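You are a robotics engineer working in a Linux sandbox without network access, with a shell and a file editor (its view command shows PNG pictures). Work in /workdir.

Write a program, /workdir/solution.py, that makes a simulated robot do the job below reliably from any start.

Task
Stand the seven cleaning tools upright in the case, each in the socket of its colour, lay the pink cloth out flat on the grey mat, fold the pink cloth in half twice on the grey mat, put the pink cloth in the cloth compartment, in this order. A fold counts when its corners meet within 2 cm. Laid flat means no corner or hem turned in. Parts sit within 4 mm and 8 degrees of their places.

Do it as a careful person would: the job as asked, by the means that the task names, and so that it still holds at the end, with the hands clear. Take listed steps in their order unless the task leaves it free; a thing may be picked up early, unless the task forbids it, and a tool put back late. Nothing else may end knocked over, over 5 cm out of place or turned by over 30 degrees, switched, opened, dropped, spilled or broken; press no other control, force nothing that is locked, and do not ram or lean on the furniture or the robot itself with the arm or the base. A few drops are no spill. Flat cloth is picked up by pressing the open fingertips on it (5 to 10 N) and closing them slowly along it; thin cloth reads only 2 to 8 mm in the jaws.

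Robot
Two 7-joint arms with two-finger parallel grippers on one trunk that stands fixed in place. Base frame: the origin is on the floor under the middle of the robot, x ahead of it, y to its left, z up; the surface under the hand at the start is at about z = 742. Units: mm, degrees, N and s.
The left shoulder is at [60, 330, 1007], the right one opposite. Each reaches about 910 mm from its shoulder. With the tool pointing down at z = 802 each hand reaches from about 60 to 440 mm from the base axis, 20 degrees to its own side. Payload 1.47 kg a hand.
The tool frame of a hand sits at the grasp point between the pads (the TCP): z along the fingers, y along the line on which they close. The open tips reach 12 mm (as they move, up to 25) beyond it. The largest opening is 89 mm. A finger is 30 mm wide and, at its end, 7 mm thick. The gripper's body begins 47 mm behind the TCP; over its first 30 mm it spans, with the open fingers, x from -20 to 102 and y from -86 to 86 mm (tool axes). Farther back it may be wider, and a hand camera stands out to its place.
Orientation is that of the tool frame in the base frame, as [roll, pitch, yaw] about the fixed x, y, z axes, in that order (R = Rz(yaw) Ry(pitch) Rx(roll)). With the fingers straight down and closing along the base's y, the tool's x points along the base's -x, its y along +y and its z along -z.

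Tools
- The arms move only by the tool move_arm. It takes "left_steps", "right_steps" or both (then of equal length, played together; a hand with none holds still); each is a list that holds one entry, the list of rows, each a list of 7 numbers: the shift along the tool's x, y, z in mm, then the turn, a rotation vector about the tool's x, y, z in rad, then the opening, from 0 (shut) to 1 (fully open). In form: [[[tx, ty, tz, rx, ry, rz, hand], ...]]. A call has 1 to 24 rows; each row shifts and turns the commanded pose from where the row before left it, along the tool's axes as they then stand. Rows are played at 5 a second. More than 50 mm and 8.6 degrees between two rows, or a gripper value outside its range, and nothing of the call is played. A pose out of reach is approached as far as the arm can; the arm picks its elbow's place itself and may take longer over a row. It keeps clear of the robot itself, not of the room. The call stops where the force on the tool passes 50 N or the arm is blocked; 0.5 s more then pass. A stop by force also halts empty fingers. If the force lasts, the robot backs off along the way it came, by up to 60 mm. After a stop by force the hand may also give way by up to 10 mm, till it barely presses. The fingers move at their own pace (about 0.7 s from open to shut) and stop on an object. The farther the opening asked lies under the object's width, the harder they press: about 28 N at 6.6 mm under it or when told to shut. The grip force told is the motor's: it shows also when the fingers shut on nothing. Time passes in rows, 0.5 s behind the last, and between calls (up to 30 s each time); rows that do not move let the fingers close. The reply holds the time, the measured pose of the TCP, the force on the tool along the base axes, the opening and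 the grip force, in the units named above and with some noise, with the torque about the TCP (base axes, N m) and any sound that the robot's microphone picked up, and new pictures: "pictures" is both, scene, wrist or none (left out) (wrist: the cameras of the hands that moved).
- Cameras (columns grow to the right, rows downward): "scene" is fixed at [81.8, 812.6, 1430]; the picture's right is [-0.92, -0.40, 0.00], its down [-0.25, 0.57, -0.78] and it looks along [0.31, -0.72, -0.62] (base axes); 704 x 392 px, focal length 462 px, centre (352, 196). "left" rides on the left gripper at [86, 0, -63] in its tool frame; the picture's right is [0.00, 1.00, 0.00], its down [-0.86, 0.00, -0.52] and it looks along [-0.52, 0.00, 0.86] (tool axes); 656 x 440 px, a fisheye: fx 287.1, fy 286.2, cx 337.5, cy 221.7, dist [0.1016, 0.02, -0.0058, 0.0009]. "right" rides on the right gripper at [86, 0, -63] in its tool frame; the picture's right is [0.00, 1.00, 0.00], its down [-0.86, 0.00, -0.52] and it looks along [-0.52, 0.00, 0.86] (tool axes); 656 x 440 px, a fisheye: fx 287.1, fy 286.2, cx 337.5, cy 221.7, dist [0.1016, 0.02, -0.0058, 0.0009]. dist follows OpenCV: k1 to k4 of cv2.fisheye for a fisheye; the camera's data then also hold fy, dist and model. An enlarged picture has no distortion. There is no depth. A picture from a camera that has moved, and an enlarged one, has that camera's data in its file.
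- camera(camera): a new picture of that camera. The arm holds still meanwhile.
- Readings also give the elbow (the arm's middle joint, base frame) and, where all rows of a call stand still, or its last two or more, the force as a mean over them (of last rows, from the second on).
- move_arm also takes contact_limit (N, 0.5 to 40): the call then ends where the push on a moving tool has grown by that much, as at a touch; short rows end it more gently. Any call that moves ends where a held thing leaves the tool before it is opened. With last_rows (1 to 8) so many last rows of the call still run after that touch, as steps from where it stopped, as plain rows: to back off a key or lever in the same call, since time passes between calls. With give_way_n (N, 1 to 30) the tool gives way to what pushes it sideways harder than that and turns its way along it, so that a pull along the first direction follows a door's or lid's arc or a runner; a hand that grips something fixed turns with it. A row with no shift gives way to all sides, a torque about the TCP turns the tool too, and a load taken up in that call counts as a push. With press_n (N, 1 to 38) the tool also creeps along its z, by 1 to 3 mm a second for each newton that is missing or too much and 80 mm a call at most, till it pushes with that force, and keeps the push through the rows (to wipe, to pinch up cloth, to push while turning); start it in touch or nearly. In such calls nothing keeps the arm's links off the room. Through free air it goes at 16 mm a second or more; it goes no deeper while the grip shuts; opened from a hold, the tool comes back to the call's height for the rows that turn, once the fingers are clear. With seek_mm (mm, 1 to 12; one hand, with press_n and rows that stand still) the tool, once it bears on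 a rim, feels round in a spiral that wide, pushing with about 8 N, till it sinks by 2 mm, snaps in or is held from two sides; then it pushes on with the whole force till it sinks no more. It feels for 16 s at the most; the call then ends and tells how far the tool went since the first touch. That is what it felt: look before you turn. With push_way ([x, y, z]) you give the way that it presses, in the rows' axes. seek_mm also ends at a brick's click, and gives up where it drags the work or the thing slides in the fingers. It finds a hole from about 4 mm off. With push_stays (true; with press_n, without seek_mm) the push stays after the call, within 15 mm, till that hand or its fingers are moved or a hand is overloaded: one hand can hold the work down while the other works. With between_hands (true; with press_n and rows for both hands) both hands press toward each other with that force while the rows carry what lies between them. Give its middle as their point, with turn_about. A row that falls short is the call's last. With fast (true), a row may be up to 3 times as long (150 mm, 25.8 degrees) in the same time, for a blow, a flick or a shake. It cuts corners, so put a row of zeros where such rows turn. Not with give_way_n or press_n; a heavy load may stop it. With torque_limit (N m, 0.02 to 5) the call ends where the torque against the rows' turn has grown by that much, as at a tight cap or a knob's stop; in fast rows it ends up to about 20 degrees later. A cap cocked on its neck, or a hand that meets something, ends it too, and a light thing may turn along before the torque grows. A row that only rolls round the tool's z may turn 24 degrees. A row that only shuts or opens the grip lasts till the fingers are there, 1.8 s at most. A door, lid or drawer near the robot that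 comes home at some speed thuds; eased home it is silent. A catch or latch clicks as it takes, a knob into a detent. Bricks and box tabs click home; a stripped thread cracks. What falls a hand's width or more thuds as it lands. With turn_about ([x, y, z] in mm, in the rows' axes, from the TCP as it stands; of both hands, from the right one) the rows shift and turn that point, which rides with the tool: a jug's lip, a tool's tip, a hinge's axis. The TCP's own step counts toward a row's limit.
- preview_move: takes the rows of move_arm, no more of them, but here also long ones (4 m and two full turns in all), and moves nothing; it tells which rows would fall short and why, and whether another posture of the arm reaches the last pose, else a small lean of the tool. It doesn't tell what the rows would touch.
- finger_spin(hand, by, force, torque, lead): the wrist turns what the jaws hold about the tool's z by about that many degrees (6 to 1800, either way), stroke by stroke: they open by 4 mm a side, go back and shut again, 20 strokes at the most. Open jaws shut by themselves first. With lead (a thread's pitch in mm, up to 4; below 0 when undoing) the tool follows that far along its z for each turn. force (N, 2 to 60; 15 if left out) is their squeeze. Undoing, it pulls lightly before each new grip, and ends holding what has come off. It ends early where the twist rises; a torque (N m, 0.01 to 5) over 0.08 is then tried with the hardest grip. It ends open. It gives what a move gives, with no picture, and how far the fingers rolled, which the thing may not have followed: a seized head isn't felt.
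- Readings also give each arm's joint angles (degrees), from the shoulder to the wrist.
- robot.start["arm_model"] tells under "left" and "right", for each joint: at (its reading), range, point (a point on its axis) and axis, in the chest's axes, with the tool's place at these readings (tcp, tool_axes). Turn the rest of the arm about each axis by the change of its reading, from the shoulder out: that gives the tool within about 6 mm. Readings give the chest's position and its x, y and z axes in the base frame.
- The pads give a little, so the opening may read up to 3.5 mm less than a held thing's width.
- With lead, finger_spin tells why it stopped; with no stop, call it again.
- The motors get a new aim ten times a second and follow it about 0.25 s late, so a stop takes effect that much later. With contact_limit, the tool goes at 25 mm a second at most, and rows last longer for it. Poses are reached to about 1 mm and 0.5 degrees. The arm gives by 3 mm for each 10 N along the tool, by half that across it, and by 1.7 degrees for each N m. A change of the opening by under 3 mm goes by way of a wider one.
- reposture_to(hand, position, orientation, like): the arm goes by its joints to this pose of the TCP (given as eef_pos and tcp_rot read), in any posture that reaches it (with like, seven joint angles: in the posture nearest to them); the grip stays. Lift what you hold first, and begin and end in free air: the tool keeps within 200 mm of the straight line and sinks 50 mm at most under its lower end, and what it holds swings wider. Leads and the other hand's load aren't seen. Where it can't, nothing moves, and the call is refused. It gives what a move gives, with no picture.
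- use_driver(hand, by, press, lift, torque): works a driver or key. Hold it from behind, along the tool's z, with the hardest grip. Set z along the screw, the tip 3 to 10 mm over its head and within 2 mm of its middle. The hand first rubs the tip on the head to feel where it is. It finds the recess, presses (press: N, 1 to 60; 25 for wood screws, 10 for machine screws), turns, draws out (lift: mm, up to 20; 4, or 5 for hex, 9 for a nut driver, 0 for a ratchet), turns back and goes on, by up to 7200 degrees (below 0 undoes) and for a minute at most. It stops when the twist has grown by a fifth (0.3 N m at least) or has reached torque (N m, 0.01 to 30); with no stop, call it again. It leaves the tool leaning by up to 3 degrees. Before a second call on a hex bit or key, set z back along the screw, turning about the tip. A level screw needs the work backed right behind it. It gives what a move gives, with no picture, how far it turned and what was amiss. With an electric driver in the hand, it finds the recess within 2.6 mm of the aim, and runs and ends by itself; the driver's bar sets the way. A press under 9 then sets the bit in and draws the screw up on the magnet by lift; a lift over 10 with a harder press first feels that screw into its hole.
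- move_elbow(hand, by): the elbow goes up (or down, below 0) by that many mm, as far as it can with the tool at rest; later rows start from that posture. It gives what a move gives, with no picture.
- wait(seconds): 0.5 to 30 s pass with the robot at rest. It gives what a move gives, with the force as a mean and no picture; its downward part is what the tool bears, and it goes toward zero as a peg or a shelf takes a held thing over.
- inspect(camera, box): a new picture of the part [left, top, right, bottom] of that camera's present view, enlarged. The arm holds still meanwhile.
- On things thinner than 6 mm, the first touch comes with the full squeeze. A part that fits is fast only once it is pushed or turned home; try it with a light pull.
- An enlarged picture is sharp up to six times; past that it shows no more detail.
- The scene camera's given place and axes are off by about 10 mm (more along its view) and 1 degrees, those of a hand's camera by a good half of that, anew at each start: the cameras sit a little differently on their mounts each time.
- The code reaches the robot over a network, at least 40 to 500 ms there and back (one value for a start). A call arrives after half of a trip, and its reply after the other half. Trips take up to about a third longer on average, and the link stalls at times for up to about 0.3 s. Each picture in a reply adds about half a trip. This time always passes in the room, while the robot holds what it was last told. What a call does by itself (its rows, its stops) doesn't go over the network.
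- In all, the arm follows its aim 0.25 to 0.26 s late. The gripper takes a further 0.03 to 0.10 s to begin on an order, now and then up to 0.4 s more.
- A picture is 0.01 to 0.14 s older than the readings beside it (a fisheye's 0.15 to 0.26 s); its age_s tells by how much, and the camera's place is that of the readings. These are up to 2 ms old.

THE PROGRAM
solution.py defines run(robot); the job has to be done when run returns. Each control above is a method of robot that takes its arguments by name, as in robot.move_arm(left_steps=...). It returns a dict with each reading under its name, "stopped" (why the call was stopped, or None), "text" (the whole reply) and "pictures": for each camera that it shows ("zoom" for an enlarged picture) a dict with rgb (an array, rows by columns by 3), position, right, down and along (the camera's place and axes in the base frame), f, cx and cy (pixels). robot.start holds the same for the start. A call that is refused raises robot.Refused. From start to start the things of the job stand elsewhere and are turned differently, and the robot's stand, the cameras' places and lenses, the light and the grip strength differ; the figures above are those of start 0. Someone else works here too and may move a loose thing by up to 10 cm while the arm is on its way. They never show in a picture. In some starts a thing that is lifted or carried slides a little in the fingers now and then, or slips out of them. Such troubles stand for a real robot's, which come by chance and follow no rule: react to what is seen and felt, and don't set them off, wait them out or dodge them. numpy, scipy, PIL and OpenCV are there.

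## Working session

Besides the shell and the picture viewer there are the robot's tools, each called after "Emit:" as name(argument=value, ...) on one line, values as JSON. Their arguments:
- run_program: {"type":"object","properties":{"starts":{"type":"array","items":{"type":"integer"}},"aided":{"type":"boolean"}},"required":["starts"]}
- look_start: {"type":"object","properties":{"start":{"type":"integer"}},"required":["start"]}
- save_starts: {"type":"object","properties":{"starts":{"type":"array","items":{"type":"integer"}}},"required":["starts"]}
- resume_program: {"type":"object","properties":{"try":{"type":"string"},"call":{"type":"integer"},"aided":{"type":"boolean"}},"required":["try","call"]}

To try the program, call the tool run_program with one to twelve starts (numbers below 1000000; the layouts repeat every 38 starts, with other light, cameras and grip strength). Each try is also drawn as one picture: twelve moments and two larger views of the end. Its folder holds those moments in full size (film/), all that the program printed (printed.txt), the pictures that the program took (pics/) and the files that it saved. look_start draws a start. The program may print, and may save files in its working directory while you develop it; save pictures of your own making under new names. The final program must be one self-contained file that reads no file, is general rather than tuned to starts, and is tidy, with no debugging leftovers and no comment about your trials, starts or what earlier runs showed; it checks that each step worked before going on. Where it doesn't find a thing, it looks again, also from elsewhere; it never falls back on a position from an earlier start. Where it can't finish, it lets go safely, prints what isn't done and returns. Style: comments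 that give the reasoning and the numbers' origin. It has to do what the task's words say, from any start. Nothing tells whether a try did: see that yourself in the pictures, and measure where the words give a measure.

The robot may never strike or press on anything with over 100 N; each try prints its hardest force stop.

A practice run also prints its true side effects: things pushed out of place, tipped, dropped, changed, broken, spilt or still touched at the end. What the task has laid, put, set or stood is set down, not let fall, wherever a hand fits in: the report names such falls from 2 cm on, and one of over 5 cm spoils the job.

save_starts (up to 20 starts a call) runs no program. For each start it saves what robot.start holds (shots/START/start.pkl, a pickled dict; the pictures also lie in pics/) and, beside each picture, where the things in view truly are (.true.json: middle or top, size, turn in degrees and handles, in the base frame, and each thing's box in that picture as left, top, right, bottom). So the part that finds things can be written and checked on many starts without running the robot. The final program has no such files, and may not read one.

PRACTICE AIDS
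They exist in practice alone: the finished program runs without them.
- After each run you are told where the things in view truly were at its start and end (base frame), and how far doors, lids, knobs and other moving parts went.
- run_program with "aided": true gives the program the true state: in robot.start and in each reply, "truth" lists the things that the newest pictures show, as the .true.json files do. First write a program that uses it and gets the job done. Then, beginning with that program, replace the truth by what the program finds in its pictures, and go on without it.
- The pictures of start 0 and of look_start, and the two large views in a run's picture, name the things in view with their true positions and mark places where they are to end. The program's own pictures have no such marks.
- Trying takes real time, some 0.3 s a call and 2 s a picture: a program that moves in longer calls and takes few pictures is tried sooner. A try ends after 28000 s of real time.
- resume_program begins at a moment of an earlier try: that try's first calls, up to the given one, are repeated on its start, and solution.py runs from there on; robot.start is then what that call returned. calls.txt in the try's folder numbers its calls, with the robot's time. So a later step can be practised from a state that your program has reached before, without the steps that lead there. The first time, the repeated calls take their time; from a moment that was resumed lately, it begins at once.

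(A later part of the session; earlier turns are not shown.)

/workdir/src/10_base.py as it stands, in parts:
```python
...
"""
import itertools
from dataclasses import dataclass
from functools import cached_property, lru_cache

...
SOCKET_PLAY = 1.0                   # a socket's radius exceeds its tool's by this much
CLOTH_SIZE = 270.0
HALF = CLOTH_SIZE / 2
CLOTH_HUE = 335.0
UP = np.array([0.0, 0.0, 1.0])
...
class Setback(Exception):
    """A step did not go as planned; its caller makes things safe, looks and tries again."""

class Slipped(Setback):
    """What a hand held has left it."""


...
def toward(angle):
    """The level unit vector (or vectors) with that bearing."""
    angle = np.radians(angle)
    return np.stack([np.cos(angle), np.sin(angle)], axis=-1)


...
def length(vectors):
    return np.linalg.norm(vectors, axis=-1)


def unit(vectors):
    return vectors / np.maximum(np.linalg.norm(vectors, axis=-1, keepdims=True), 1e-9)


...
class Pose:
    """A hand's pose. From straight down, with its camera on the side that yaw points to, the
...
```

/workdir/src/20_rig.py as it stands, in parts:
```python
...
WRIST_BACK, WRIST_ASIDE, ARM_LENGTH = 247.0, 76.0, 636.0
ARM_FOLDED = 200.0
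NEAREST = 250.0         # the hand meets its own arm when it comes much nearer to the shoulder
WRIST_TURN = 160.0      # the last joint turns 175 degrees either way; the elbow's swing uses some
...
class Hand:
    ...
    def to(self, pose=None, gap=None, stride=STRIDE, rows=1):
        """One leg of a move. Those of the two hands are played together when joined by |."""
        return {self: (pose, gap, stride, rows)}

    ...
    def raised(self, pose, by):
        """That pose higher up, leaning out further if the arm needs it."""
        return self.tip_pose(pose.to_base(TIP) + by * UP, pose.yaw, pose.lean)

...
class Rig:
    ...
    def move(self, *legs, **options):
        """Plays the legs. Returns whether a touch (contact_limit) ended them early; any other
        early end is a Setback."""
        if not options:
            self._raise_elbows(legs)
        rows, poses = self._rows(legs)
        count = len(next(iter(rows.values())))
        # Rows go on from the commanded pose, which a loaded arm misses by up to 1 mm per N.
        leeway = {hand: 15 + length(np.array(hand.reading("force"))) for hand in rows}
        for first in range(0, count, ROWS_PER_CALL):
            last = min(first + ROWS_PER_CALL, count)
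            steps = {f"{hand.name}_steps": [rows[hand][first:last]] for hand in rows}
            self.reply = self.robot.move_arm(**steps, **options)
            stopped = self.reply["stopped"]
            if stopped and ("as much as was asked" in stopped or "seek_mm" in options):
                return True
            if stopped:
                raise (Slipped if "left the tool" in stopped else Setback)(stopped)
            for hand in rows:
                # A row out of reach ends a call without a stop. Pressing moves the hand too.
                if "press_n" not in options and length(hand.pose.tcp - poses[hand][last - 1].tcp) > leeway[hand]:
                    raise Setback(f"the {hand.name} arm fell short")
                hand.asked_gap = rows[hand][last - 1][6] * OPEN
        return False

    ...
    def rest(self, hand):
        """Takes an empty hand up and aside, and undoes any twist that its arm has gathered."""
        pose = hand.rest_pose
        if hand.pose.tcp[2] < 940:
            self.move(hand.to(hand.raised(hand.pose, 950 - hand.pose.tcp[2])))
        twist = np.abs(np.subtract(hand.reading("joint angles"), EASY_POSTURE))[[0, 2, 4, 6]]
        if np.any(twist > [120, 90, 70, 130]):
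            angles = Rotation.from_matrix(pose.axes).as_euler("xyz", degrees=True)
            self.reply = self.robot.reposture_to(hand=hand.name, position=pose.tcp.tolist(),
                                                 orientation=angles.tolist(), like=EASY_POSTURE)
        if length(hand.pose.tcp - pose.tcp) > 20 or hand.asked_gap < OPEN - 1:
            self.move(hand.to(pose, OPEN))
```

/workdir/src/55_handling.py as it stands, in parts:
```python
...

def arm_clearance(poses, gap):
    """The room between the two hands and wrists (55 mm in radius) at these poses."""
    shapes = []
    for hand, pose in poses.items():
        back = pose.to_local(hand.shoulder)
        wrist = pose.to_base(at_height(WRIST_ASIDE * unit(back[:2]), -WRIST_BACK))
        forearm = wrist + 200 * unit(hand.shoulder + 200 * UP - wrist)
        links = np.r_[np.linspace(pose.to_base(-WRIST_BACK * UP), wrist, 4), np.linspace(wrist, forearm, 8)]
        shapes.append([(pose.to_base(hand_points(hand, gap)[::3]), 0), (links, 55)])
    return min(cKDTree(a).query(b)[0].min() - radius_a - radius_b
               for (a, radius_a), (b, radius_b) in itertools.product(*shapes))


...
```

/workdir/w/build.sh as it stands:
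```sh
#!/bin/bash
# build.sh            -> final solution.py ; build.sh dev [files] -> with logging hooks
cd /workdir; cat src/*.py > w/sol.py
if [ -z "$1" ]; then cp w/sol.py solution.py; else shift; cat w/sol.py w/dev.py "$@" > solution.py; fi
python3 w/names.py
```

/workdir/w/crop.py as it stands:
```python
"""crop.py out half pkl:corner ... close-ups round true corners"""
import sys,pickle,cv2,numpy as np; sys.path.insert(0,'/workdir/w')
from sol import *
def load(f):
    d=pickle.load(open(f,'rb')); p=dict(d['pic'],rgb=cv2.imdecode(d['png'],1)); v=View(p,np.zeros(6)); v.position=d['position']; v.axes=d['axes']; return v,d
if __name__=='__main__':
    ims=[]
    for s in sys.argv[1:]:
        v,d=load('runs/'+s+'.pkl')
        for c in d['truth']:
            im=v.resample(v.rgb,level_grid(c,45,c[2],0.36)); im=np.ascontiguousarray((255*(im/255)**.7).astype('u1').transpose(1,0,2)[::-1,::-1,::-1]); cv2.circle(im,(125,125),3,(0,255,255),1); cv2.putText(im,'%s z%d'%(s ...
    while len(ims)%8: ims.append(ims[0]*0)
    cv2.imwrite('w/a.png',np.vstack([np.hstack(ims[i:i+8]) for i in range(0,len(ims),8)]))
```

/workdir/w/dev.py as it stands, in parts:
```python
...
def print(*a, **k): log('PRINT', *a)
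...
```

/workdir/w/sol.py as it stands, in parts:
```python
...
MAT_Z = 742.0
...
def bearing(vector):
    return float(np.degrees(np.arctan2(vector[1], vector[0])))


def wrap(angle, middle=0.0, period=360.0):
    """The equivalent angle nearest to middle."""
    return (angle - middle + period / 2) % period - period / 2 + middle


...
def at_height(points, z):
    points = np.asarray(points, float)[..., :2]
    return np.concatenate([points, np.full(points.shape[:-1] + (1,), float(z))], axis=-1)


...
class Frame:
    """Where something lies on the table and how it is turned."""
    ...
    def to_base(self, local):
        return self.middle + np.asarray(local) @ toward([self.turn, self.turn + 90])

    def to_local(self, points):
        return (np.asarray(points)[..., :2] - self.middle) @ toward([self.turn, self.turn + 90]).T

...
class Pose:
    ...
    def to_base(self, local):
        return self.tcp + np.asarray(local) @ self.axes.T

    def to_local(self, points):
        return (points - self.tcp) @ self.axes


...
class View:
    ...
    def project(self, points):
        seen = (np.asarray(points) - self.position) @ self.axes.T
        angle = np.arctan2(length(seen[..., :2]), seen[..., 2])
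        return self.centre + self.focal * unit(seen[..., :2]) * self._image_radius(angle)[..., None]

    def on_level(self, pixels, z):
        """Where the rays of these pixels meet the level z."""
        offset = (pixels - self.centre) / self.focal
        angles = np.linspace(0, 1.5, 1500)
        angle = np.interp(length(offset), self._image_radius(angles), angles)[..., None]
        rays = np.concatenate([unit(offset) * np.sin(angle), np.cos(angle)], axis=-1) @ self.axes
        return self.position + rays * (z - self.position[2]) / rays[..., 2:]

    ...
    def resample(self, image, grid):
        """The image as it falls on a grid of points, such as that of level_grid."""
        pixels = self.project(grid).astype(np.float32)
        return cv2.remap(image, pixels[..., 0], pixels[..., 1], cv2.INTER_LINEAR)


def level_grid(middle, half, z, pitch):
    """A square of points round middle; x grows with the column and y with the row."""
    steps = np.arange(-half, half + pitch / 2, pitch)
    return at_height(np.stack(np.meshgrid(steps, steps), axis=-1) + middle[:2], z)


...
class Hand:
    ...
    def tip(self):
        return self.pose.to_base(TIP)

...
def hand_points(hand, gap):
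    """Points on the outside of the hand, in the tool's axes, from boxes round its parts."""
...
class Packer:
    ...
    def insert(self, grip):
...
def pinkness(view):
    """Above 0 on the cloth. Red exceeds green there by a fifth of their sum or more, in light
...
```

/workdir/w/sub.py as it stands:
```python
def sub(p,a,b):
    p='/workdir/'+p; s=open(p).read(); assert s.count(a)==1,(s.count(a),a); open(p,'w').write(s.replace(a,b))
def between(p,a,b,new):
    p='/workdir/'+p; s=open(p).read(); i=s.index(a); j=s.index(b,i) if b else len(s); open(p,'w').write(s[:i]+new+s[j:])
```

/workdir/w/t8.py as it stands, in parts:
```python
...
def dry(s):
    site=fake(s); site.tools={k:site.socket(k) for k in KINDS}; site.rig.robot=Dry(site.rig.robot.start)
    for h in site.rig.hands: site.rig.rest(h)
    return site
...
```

View /workdir/w/a.png

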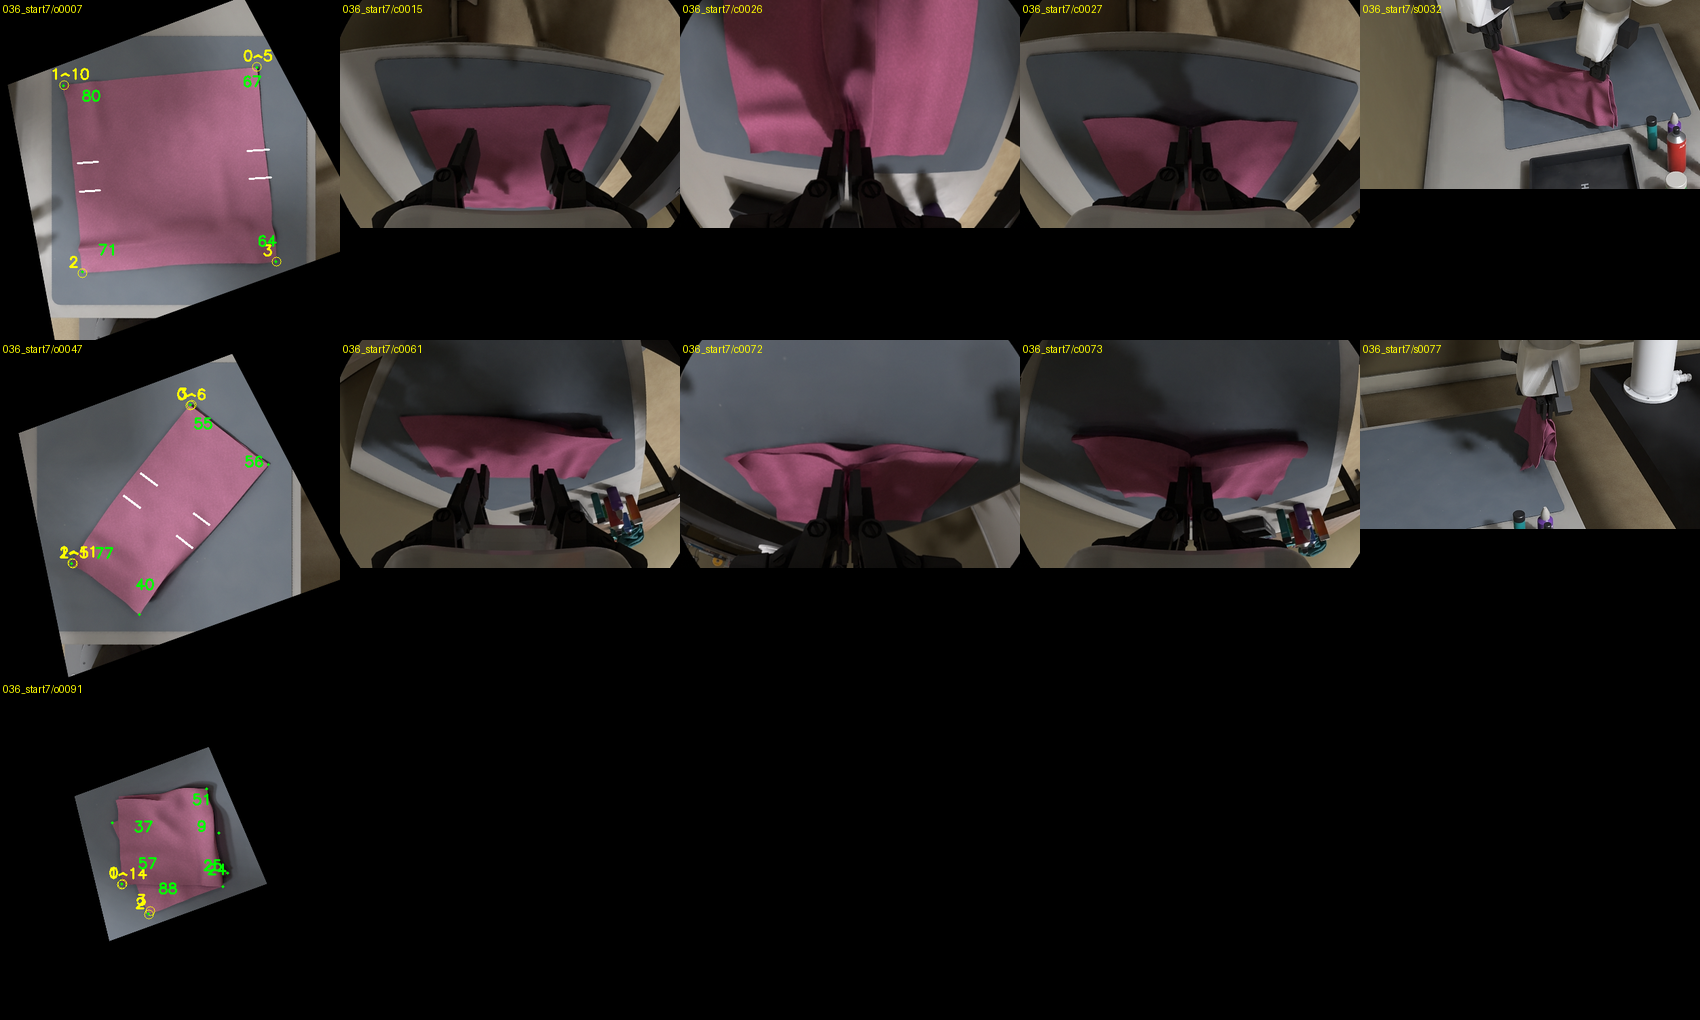

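```bash
cd /workdir; d=runs/036_start7; ls $d/t*.png | tr '\n' ' '; python3 w/mont.py 4 420 $d/t0069.png $d/t0071.png $d/t0082.png $d/t0084.png; grep -E "^\[(5[3-9]|6[0-7]) " $d/log.txt | sed -E 's/J\[[^]]*\]//g; s/ +/ /g' | cut -c1-150 | grep e_arm
```

```text
runs/036_start7/t0023.png runs/036_start7/t0025.png runs/036_start7/t0038.png runs/036_start7/t0040.png runs/036_start7/t0069.png runs/036_start7/t0071.png runs/036_start7/t0082.png runs/036_start7/t0084.png [55 373s] . e_arm 5 1r L [ 543.6 -153.4 781.7] F[ 0.2 -1.4 0.7] g53.5/0 
[56 375s] . e_arm 2 1r L [ 546.5 -150.9 771.3] F[-0.3 0.2 -0.2] g53.5/0 
[57 377s] . e_arm 8 {'press_n': 4} 3r L [ 546.1 -151.8 768.3] F[0.3 1.2 3.6] M[4 9 3] rot[-11.8 0.2] g54.2/1 
[58 379s] . e_arm 6 {'press_n': 4} 4r L [ 537.9 -163.7 768.4] F[0.6 1.3 2.6] M[3 5 4] rot[-11.8 0.2] g54.2/1 
[59 381s] . e_arm 3 3r L [ 537.4 -164.3 795.5] F[ 0.5 0.3 -0.6] g53.6/0 
[63 385s] . e_arm 4 2r L [ 571.7 -114.7 781. ] F[-0.6 -0.9 0.5] g53.6/0 R [ 507.8 -201.5 783.7] F[ 0. -0.7 -0.7] g54.3/0 
[64 387s] . e_arm 2 3r L [ 571.3 -116.1 772.5] F[ 0.2 0.5 -0.3] g53.6/0 R [ 506.9 -201.6 772.1] F[ 0.5 -0.1 0. ] g54.3/0 
[65 389s] . e_arm 8 {'press_n': 8.0} 7r L [ 571.8 -117.5 768.2] F[-1. 3.3 7.5] M[15 11 -3] rot[-11.8 0.1] g54.3/2 R [ 509.1 -200.1 769.2] F[-3.2 -2.1 
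[66 398s] . e_arm 10 {'press_n': 8.0} 33r L [ 569.9 -117.1 770.7] F[-0.1 1.2 8.1] M[2 6 0] rot[-12.2 0.3] g4.8/3 R [ 507.1 -199.6 771.5] F[0.3 1.5 7.6
[67 400s] . e_arm 4 6r L [ 568.8 -115. 794.7] F[ 0.5 0.2 -0.4] g3.7/21 R [ 504.6 -200.6 796.3] F[-0.3 -0.2 -0.4] g2.9/22 
```

View /workdir/w/a.png

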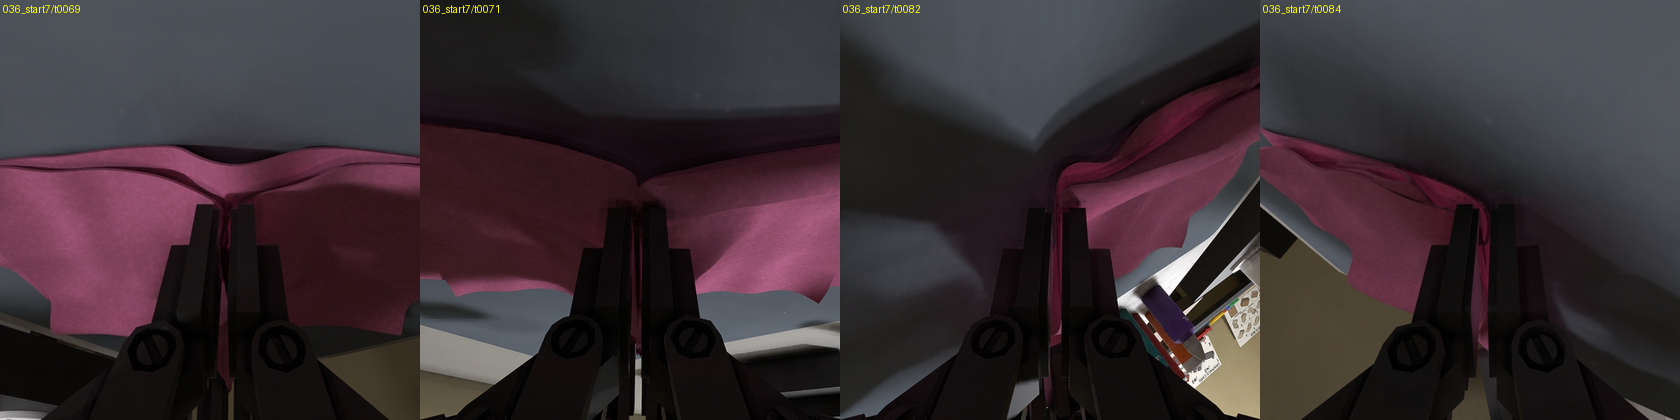

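```bash
cd /workdir; cat > w/t11.py <<'E'
import sys,glob; sys.path.insert(0,'/workdir/w')
from crop import *
np.set_printoptions(precision=0,suppress=True)
for f in [f for r in sys.argv[1:] for f in sorted(glob.glob('/workdir/runs/%s*/p0*.pkl'%r))]:
    v,d=load(f); C=d['truth']; tip=d['tip']; yaw=d['yaw']
    fr=Frame(tip[:2],wrap(yaw,bearing(C.mean(0)-tip),180))
    g=level_grid(tip,180,MAT_Z+2,2); P=fr.to_local(g[v.resample(pinkness(v),g)>0])
    out=[]
    for a,b in ((0,25),(25,50),(50,75)):
        y=P[(P[:,0]>a)&(P[:,0]<b),1]; out.append((int(y.min()),int(y.max())) if len(y) else None)
    print(f[-20:],int(tip[2]-742),out,'edge',P[np.abs(P[:,1])<4,0].min().round(),'finger',fr.to_local(v.on_level(v.project(at_height(fr.to_base((-15,0)),tip[2]-3)),MAT_Z+2))[0].round(),fr.to_local(C).round().tolist())
E
python3 w/t11.py 035 036
```

```text
035_start7/p0024.pkl 27 [(-132, 113), (-131, 113), (-130, 115)] edge -46.0 finger -31.0 [[245.0, 119.0], [-25.0, 104.0], [-17.0, -133.0], [259.0, -121.0]]
035_start7/p0025.pkl 26 [(-122, 128), (-120, 128), (-119, 128)] edge 6.0 finger -1.0 [[-3.0, -119.0], [267.0, -106.0], [261.0, 131.0], [-16.0, 120.0]]
035_start7/p0079.pkl 30 [(-127, 122), (-134, 123), (-137, 125)] edge -26.0 finger 13.0 [[108.0, 123.0], [57.0, -139.0], [96.0, -121.0], [110.0, 118.0]]
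035_start7/p0080.pkl 28 [(-125, 120), (-125, 135), (-123, 136)] edge 5.0 finger 10.0 [[-4.0, -124.0], [47.0, 137.0], [8.0, 119.0], [-5.0, -119.0]]
036_start7/p0015.pkl 66 [(-139, 138), (-139, 140), (-138, 136)] edge 4.0 finger 26.0 [[9.0, -139.0], [278.0, -131.0], [273.0, 132.0], [-1.0, 136.0]]
036_start7/p0026.pkl 27 [(-106, 113), (-107, 113), (-109, 115)] edge -46.0 finger -31.0 [[244.0, 117.0], [-26.0, 104.0], [-32.0, -102.0], [243.0, -122.0]]
036_start7/p0027.pkl 26 [(-120, 122), (-119, 124), (-119, 120)] edge 8.0 finger -0.0 [[-3.0, -120.0], [268.0, -106.0], [274.0, 100.0], [-1.0, 120.0]]
036_start7/p0061.pkl 73 [(-141, 156), (-139, 153), (-139, 140)] edge -9.0 finger 85.0 [[119.0, -133.0], [112.0, 131.0], [118.0, 138.0], [121.0, -140.0]]
036_start7/p0072.pkl 28 [(-134, 125), None, None] edge -228.0 finger -51.0 [[9.0, -105.0], [8.0, 102.0], [3.0, 127.0], [-1.0, -135.0]]
036_start7/p0073.pkl 30 [(-119, 128), (-125, 124), (-131, 126)] edge -20.0 finger 22.0 [[102.0, -105.0], [101.0, 102.0], [96.0, 128.0], [92.0, -135.0]]
```

```bash
cd /workdir; grep -E "^\[(8[0-9]|9[0-9]|10[0-9]) " runs/034_start9/log.txt | sed -E 's/ +/ /g; s/F\[[^]]*\]//g' | cut -c1-330
```

```text
[80 143s] . e_arm 5 {'press_n': 8.0} 5r L [ 515.1 -109.5 767.6]  g40.4/1 J[ 10 58 48 82 -46 61 -52] 
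[81 151s] . e_arm 10 {'press_n': 8.0} 24r L [ 513.3 -108.9 768.6]  g5.5/3 J[ 10 57 48 83 -46 60 -52] 
[82 153s] . e_arm 4 4r L [ 513.3 -105.5 793.5]  g2.4/27 J[ 9 55 50 84 -44 63 -53] 
[84 154s] pinched l 2.4 corner [-12.3 11.9 24.2]
[85 156s] . elbow 0 5r L [ 513.2 -105.7 793.5]  g2.4/28 J[ 29 44 20 86 -17 54 -67] 
[86 160s] . e_arm 16 14r L [ 325.2 -115.9 996.5]  g2.4/28 J[ 41 9 19 102 -3 70 -8] R [ 416. -341.7 996.7]  g2.4/28 J[ 35 -28 -31 134 -15 70 -98] 
[87 163s] . e_arm 19 {'contact_limit': 2} 8r L [312. -88.2 995.9]  g2.4/28 J[ 40 2 19 110 -1 68 -10] R [ 430.1 -371.6 997.4]  g2.4/28 J[ 34 -25 -35 132 -15 70 -103] stopped in row 10 (left hand): the force on the tool changed by as much as was asked; the commanded pose now l
[88 164s] . e_arm 1 3r L [315. -89. 997.1]  g2.4/28 J[ 40 3 19 108 -1 69 -10] R [ 427.9 -369.4 997.4]  g2.4/28 J[ 34 -25 -35 132 -15 70 -103] 
[88 164s] taut 300.0 302.98
[90 167s] . e_arm 7 7r L [ 235.4 -117.4 997.2]  g2.4/28 J[ 45 1 24 111 0 68 -1] R [ 348.7 -399.2 995.5]  g2.4/28 J[ 26 -43 -31 143 -21 76 -102] 
[91 168s] . elbow 0 4r R [ 348.9 -399.4 995.5]  g2.4/28 J[ 10 -38 -19 144 -12 73 -111] 
[92 173s] . e_arm 23 18r L [526.6 -12.3 779.5]  g2.4/28 J[ 18 48 16 80 8 69 -43] R [ 640.7 -292. 780.8]  g2.4/28 J[ 14 57 -14 61 5 86 -108] 
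[93 177s] . e_arm 8 10r L [536.9 -10.2 898.7]  g20.0/0 J[ 17 41 17 71 8 85 -40] 
[94 180s] . e_arm 7 8r L [ 464.2 -104.4 1080.9]  g88.4/0 J[33 12 16 87 -4 68 2] 
[97 181s] outline area 0.53 open 0.5 top 780.0 truth [[460, -198, 743], [494, -23, 744], [407, -242, 743], [588, -283, 752]]
[97 181s] apex 0.66 230.13 [1. 0.1] 0.03
[97 181s] apex 0.52 304.61 [1. 0.3] 1.06
[97 181s] apex 0.24 299.32 [0.2 0.9] 1.42
[98 183s] . e_arm 1 3r L [ 464.2 -104.3 1080.7]  g88.4/0 J[33 12 16 87 -4 68 2] 
[99 185s] . e_arm 7 5r L [ 428.5 -187.4 867.4]  g39.6/0 J[ 47 31 11 95 -17 45 42] 
[99 185s] SETBACK the left arm fell short
[100 187s] . e_arm 1 3r L [ 428.9 -187.2 867.7]  g88.8/0 J[ 47 31 11 95 -17 45 42] 
[101 188s] . e_arm 2 3r L [ 428.3 -187.3 927.9]  g88.8/0 J[ 46 27 12 91 -15 53 40] 
[101 188s] Traceback (most recent call last):
```

```bash
cd /workdir; sed -n '97,102p' runs/034_start9/calls.txt | cut -c1-300; ls runs/034_start9/film | tail -4; python3 w/mont.py 3 560 runs/034_start9/o0097.png $(ls runs/034_start9/pics/*scene.png | tail -1) $(ls runs/034_start9/film/* | tail -1)
```

```text
97 181.7 s inspect
98 183.2 s move_arm
99 185.2 s move_arm
100 186.6 s move_arm
101 187.9 s move_arm
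102 189.7 s wait
08_127s.png
09_151s.png
10_173s.png
11_190s.png
```

View /workdir/w/a.png

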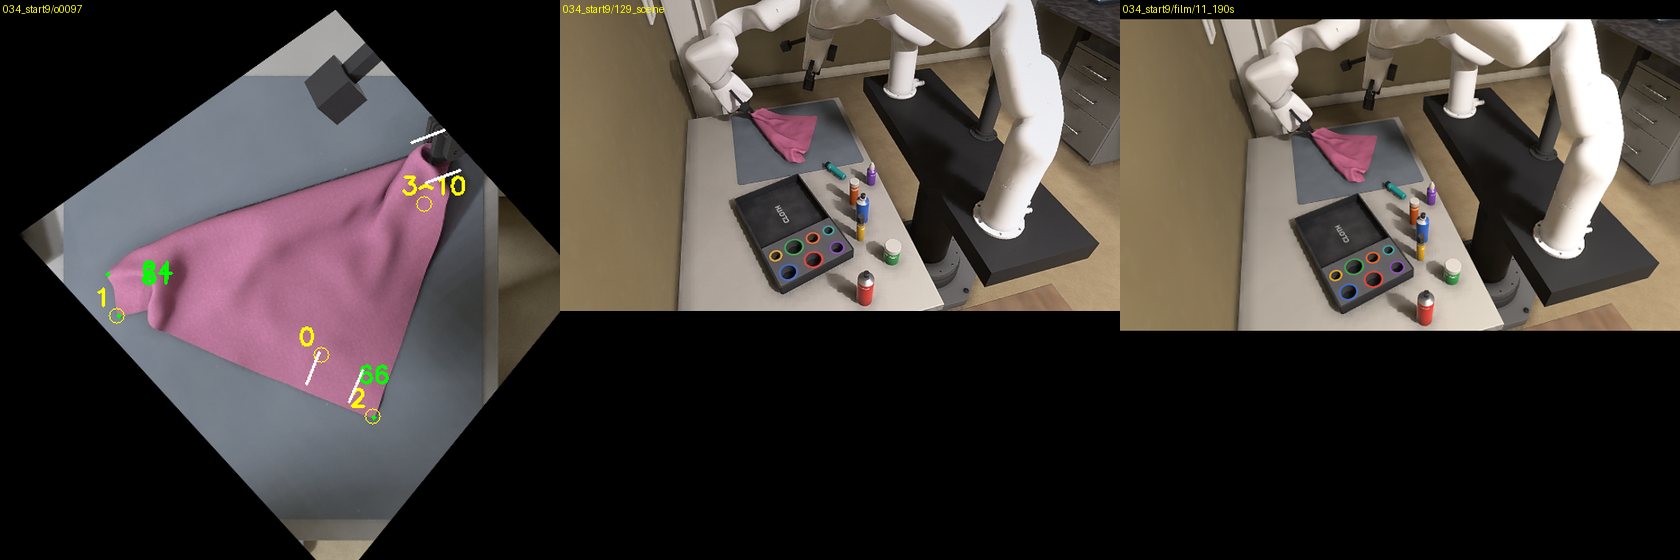

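```bash
cd /workdir; grep -h "outline area" runs/034_start{7,34}/log.txt runs/036*/log.txt | cut -c1-60
python3 - <<'E'
import sys; sys.path.insert(0,'w')
from sub import *
sub('src/10_base.py',"CLOTH_SIZE = 270.0\n","CLOTH_SIZE = 275.0                  # as it lies; it stretches to 280\n")
sub('src/10_base.py','''class Slipped(Setback):''','''class FellShort(Setback):
    """An arm could not get to its pose, or was held off by the other one."""


class Slipped(Setback):''')
sub('src/10_base.py',"import itertools\n","import itertools\nfrom contextlib import suppress\n")
sub('src/20_rig.py','raise Setback(f"the {hand.name} arm fell short")','raise FellShort(f"the {hand.name} arm fell short")')
sub('src/20_rig.py','''            self.move(hand.to(hand.raised(hand.pose, 950 - hand.pose.tcp[2])))
''','''            with suppress(FellShort):       # the other arm may be overhead
                self.move(hand.to(hand.raised(hand.pose, 950 - hand.pose.tcp[2])))
''')
between('src/55_handling.py','def arm_clearance','    return min(cKDTree','''def arm_clearance(poses, gap):
    """The room between the two hands and arms (55 mm in radius, elbows up) at these poses."""
    shapes = []
    for hand, pose in poses.items():
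        back = pose.to_local(hand.shoulder)
        wrist = pose.to_base(at_height(WRIST_ASIDE * unit(back[:2]), -WRIST_BACK))
        span, out = length(wrist - hand.shoulder), unit(wrist - hand.shoulder)
        along = (UPPER_ARM ** 2 - FOREARM ** 2 + span ** 2) / (2 * span)
        elbow = hand.shoulder + along * out + np.sqrt(max(UPPER_ARM ** 2 - along ** 2, 0)) * unit(UP - out[2] * out)
        links = np.r_[np.linspace(pose.to_base(-WRIST_BACK * UP), wrist, 4), np.linspace(wrist, elbow, 14)]
        shapes.append([(pose.to_base(hand_points(hand, gap)[::3]), 0), (links, 55)])
''')
sub('src/20_rig.py',"ARM_FOLDED = 200.0\n","UPPER_ARM, FOREARM, ARM_FOLDED = 297.0, 352.0, 200.0\n")
E
cat w/sub.py; grep -n "def arm_clearance" -A16 src/55_handling.py | tail -6; w/build.sh; cd w; python3 - <<'E'
from t8 import *
site=dry(9); L,R=site.rig.hands
for z in (767,837,867,928): print(z,arm_clearance({L:Pose(np.array([428.5,-187.4,z]),-15),R:Pose(np.array([640.7,-292,780.8]),112,25*toward(202))},40))
E
```

```text
[44 83s] outline area 0.34 open 0.32 top 796.0 truth [[494, 
[75 146s] outline area 0.4 open 0.34 top 901.0 truth [[546, 
[97 195s] outline area 0.53 open 0.51 top 773.0 truth [[501,
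[129 259s] outline area 1.02 open 0.97 top 755.0 truth [[705
[166 334s] outline area 0.52 open 0.51 top 758.0 truth [[640
[198 405s] outline area 0.27 open 0.25 top 772.0 truth [[474
[44 79s] outline area 0.27 open 0.26 top 800.0 truth [[477, 
[73 138s] outline area 0.39 open 0.34 top 902.0 truth [[515,
[97 188s] outline area 0.51 open 0.49 top 776.0 truth [[445,
[128 244s] outline area 0.96 open 0.91 top 768.0 truth [[645
[173 327s] outline area 1.02 open 0.97 top 756.0 truth [[664
[7 278s] outline area 1.02 open 0.97 top 755.0 truth [[705, 
[47 353s] outline area 0.51 open 0.49 top 770.0 truth [[688,
[91 437s] outline area 0.29 open 0.27 top 768.0 truth [[475,
def sub(p,a,b):
    p='/workdir/'+p; s=open(p).read(); assert s.count(a)==1,(s.count(a),a); open(p,'w').write(s.replace(a,b))
def between(p,a,b,new):
    p='/workdir/'+p; s=open(p).read(); i=s.index(a); j=s.index(b,i) if b else len(s); open(p,'w').write(s[:i]+new+s[j:])
25-    return min(cKDTree(a).query(b)[0].min() - radius_a - radius_b
26-               for (a, radius_a), (b, radius_b) in itertools.product(*shapes))
27-
28-
29-def pleat_poses(edge, tilts):
30-    """(cost, pose) for the ways to pinch a pleat into an edge, closing along it. Tilted inward,
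UNDEFINED {'log'}
767 7.427344030455977
837 -16.65659688890934
867 -18.315760660192787
928 -19.029052809866528
```

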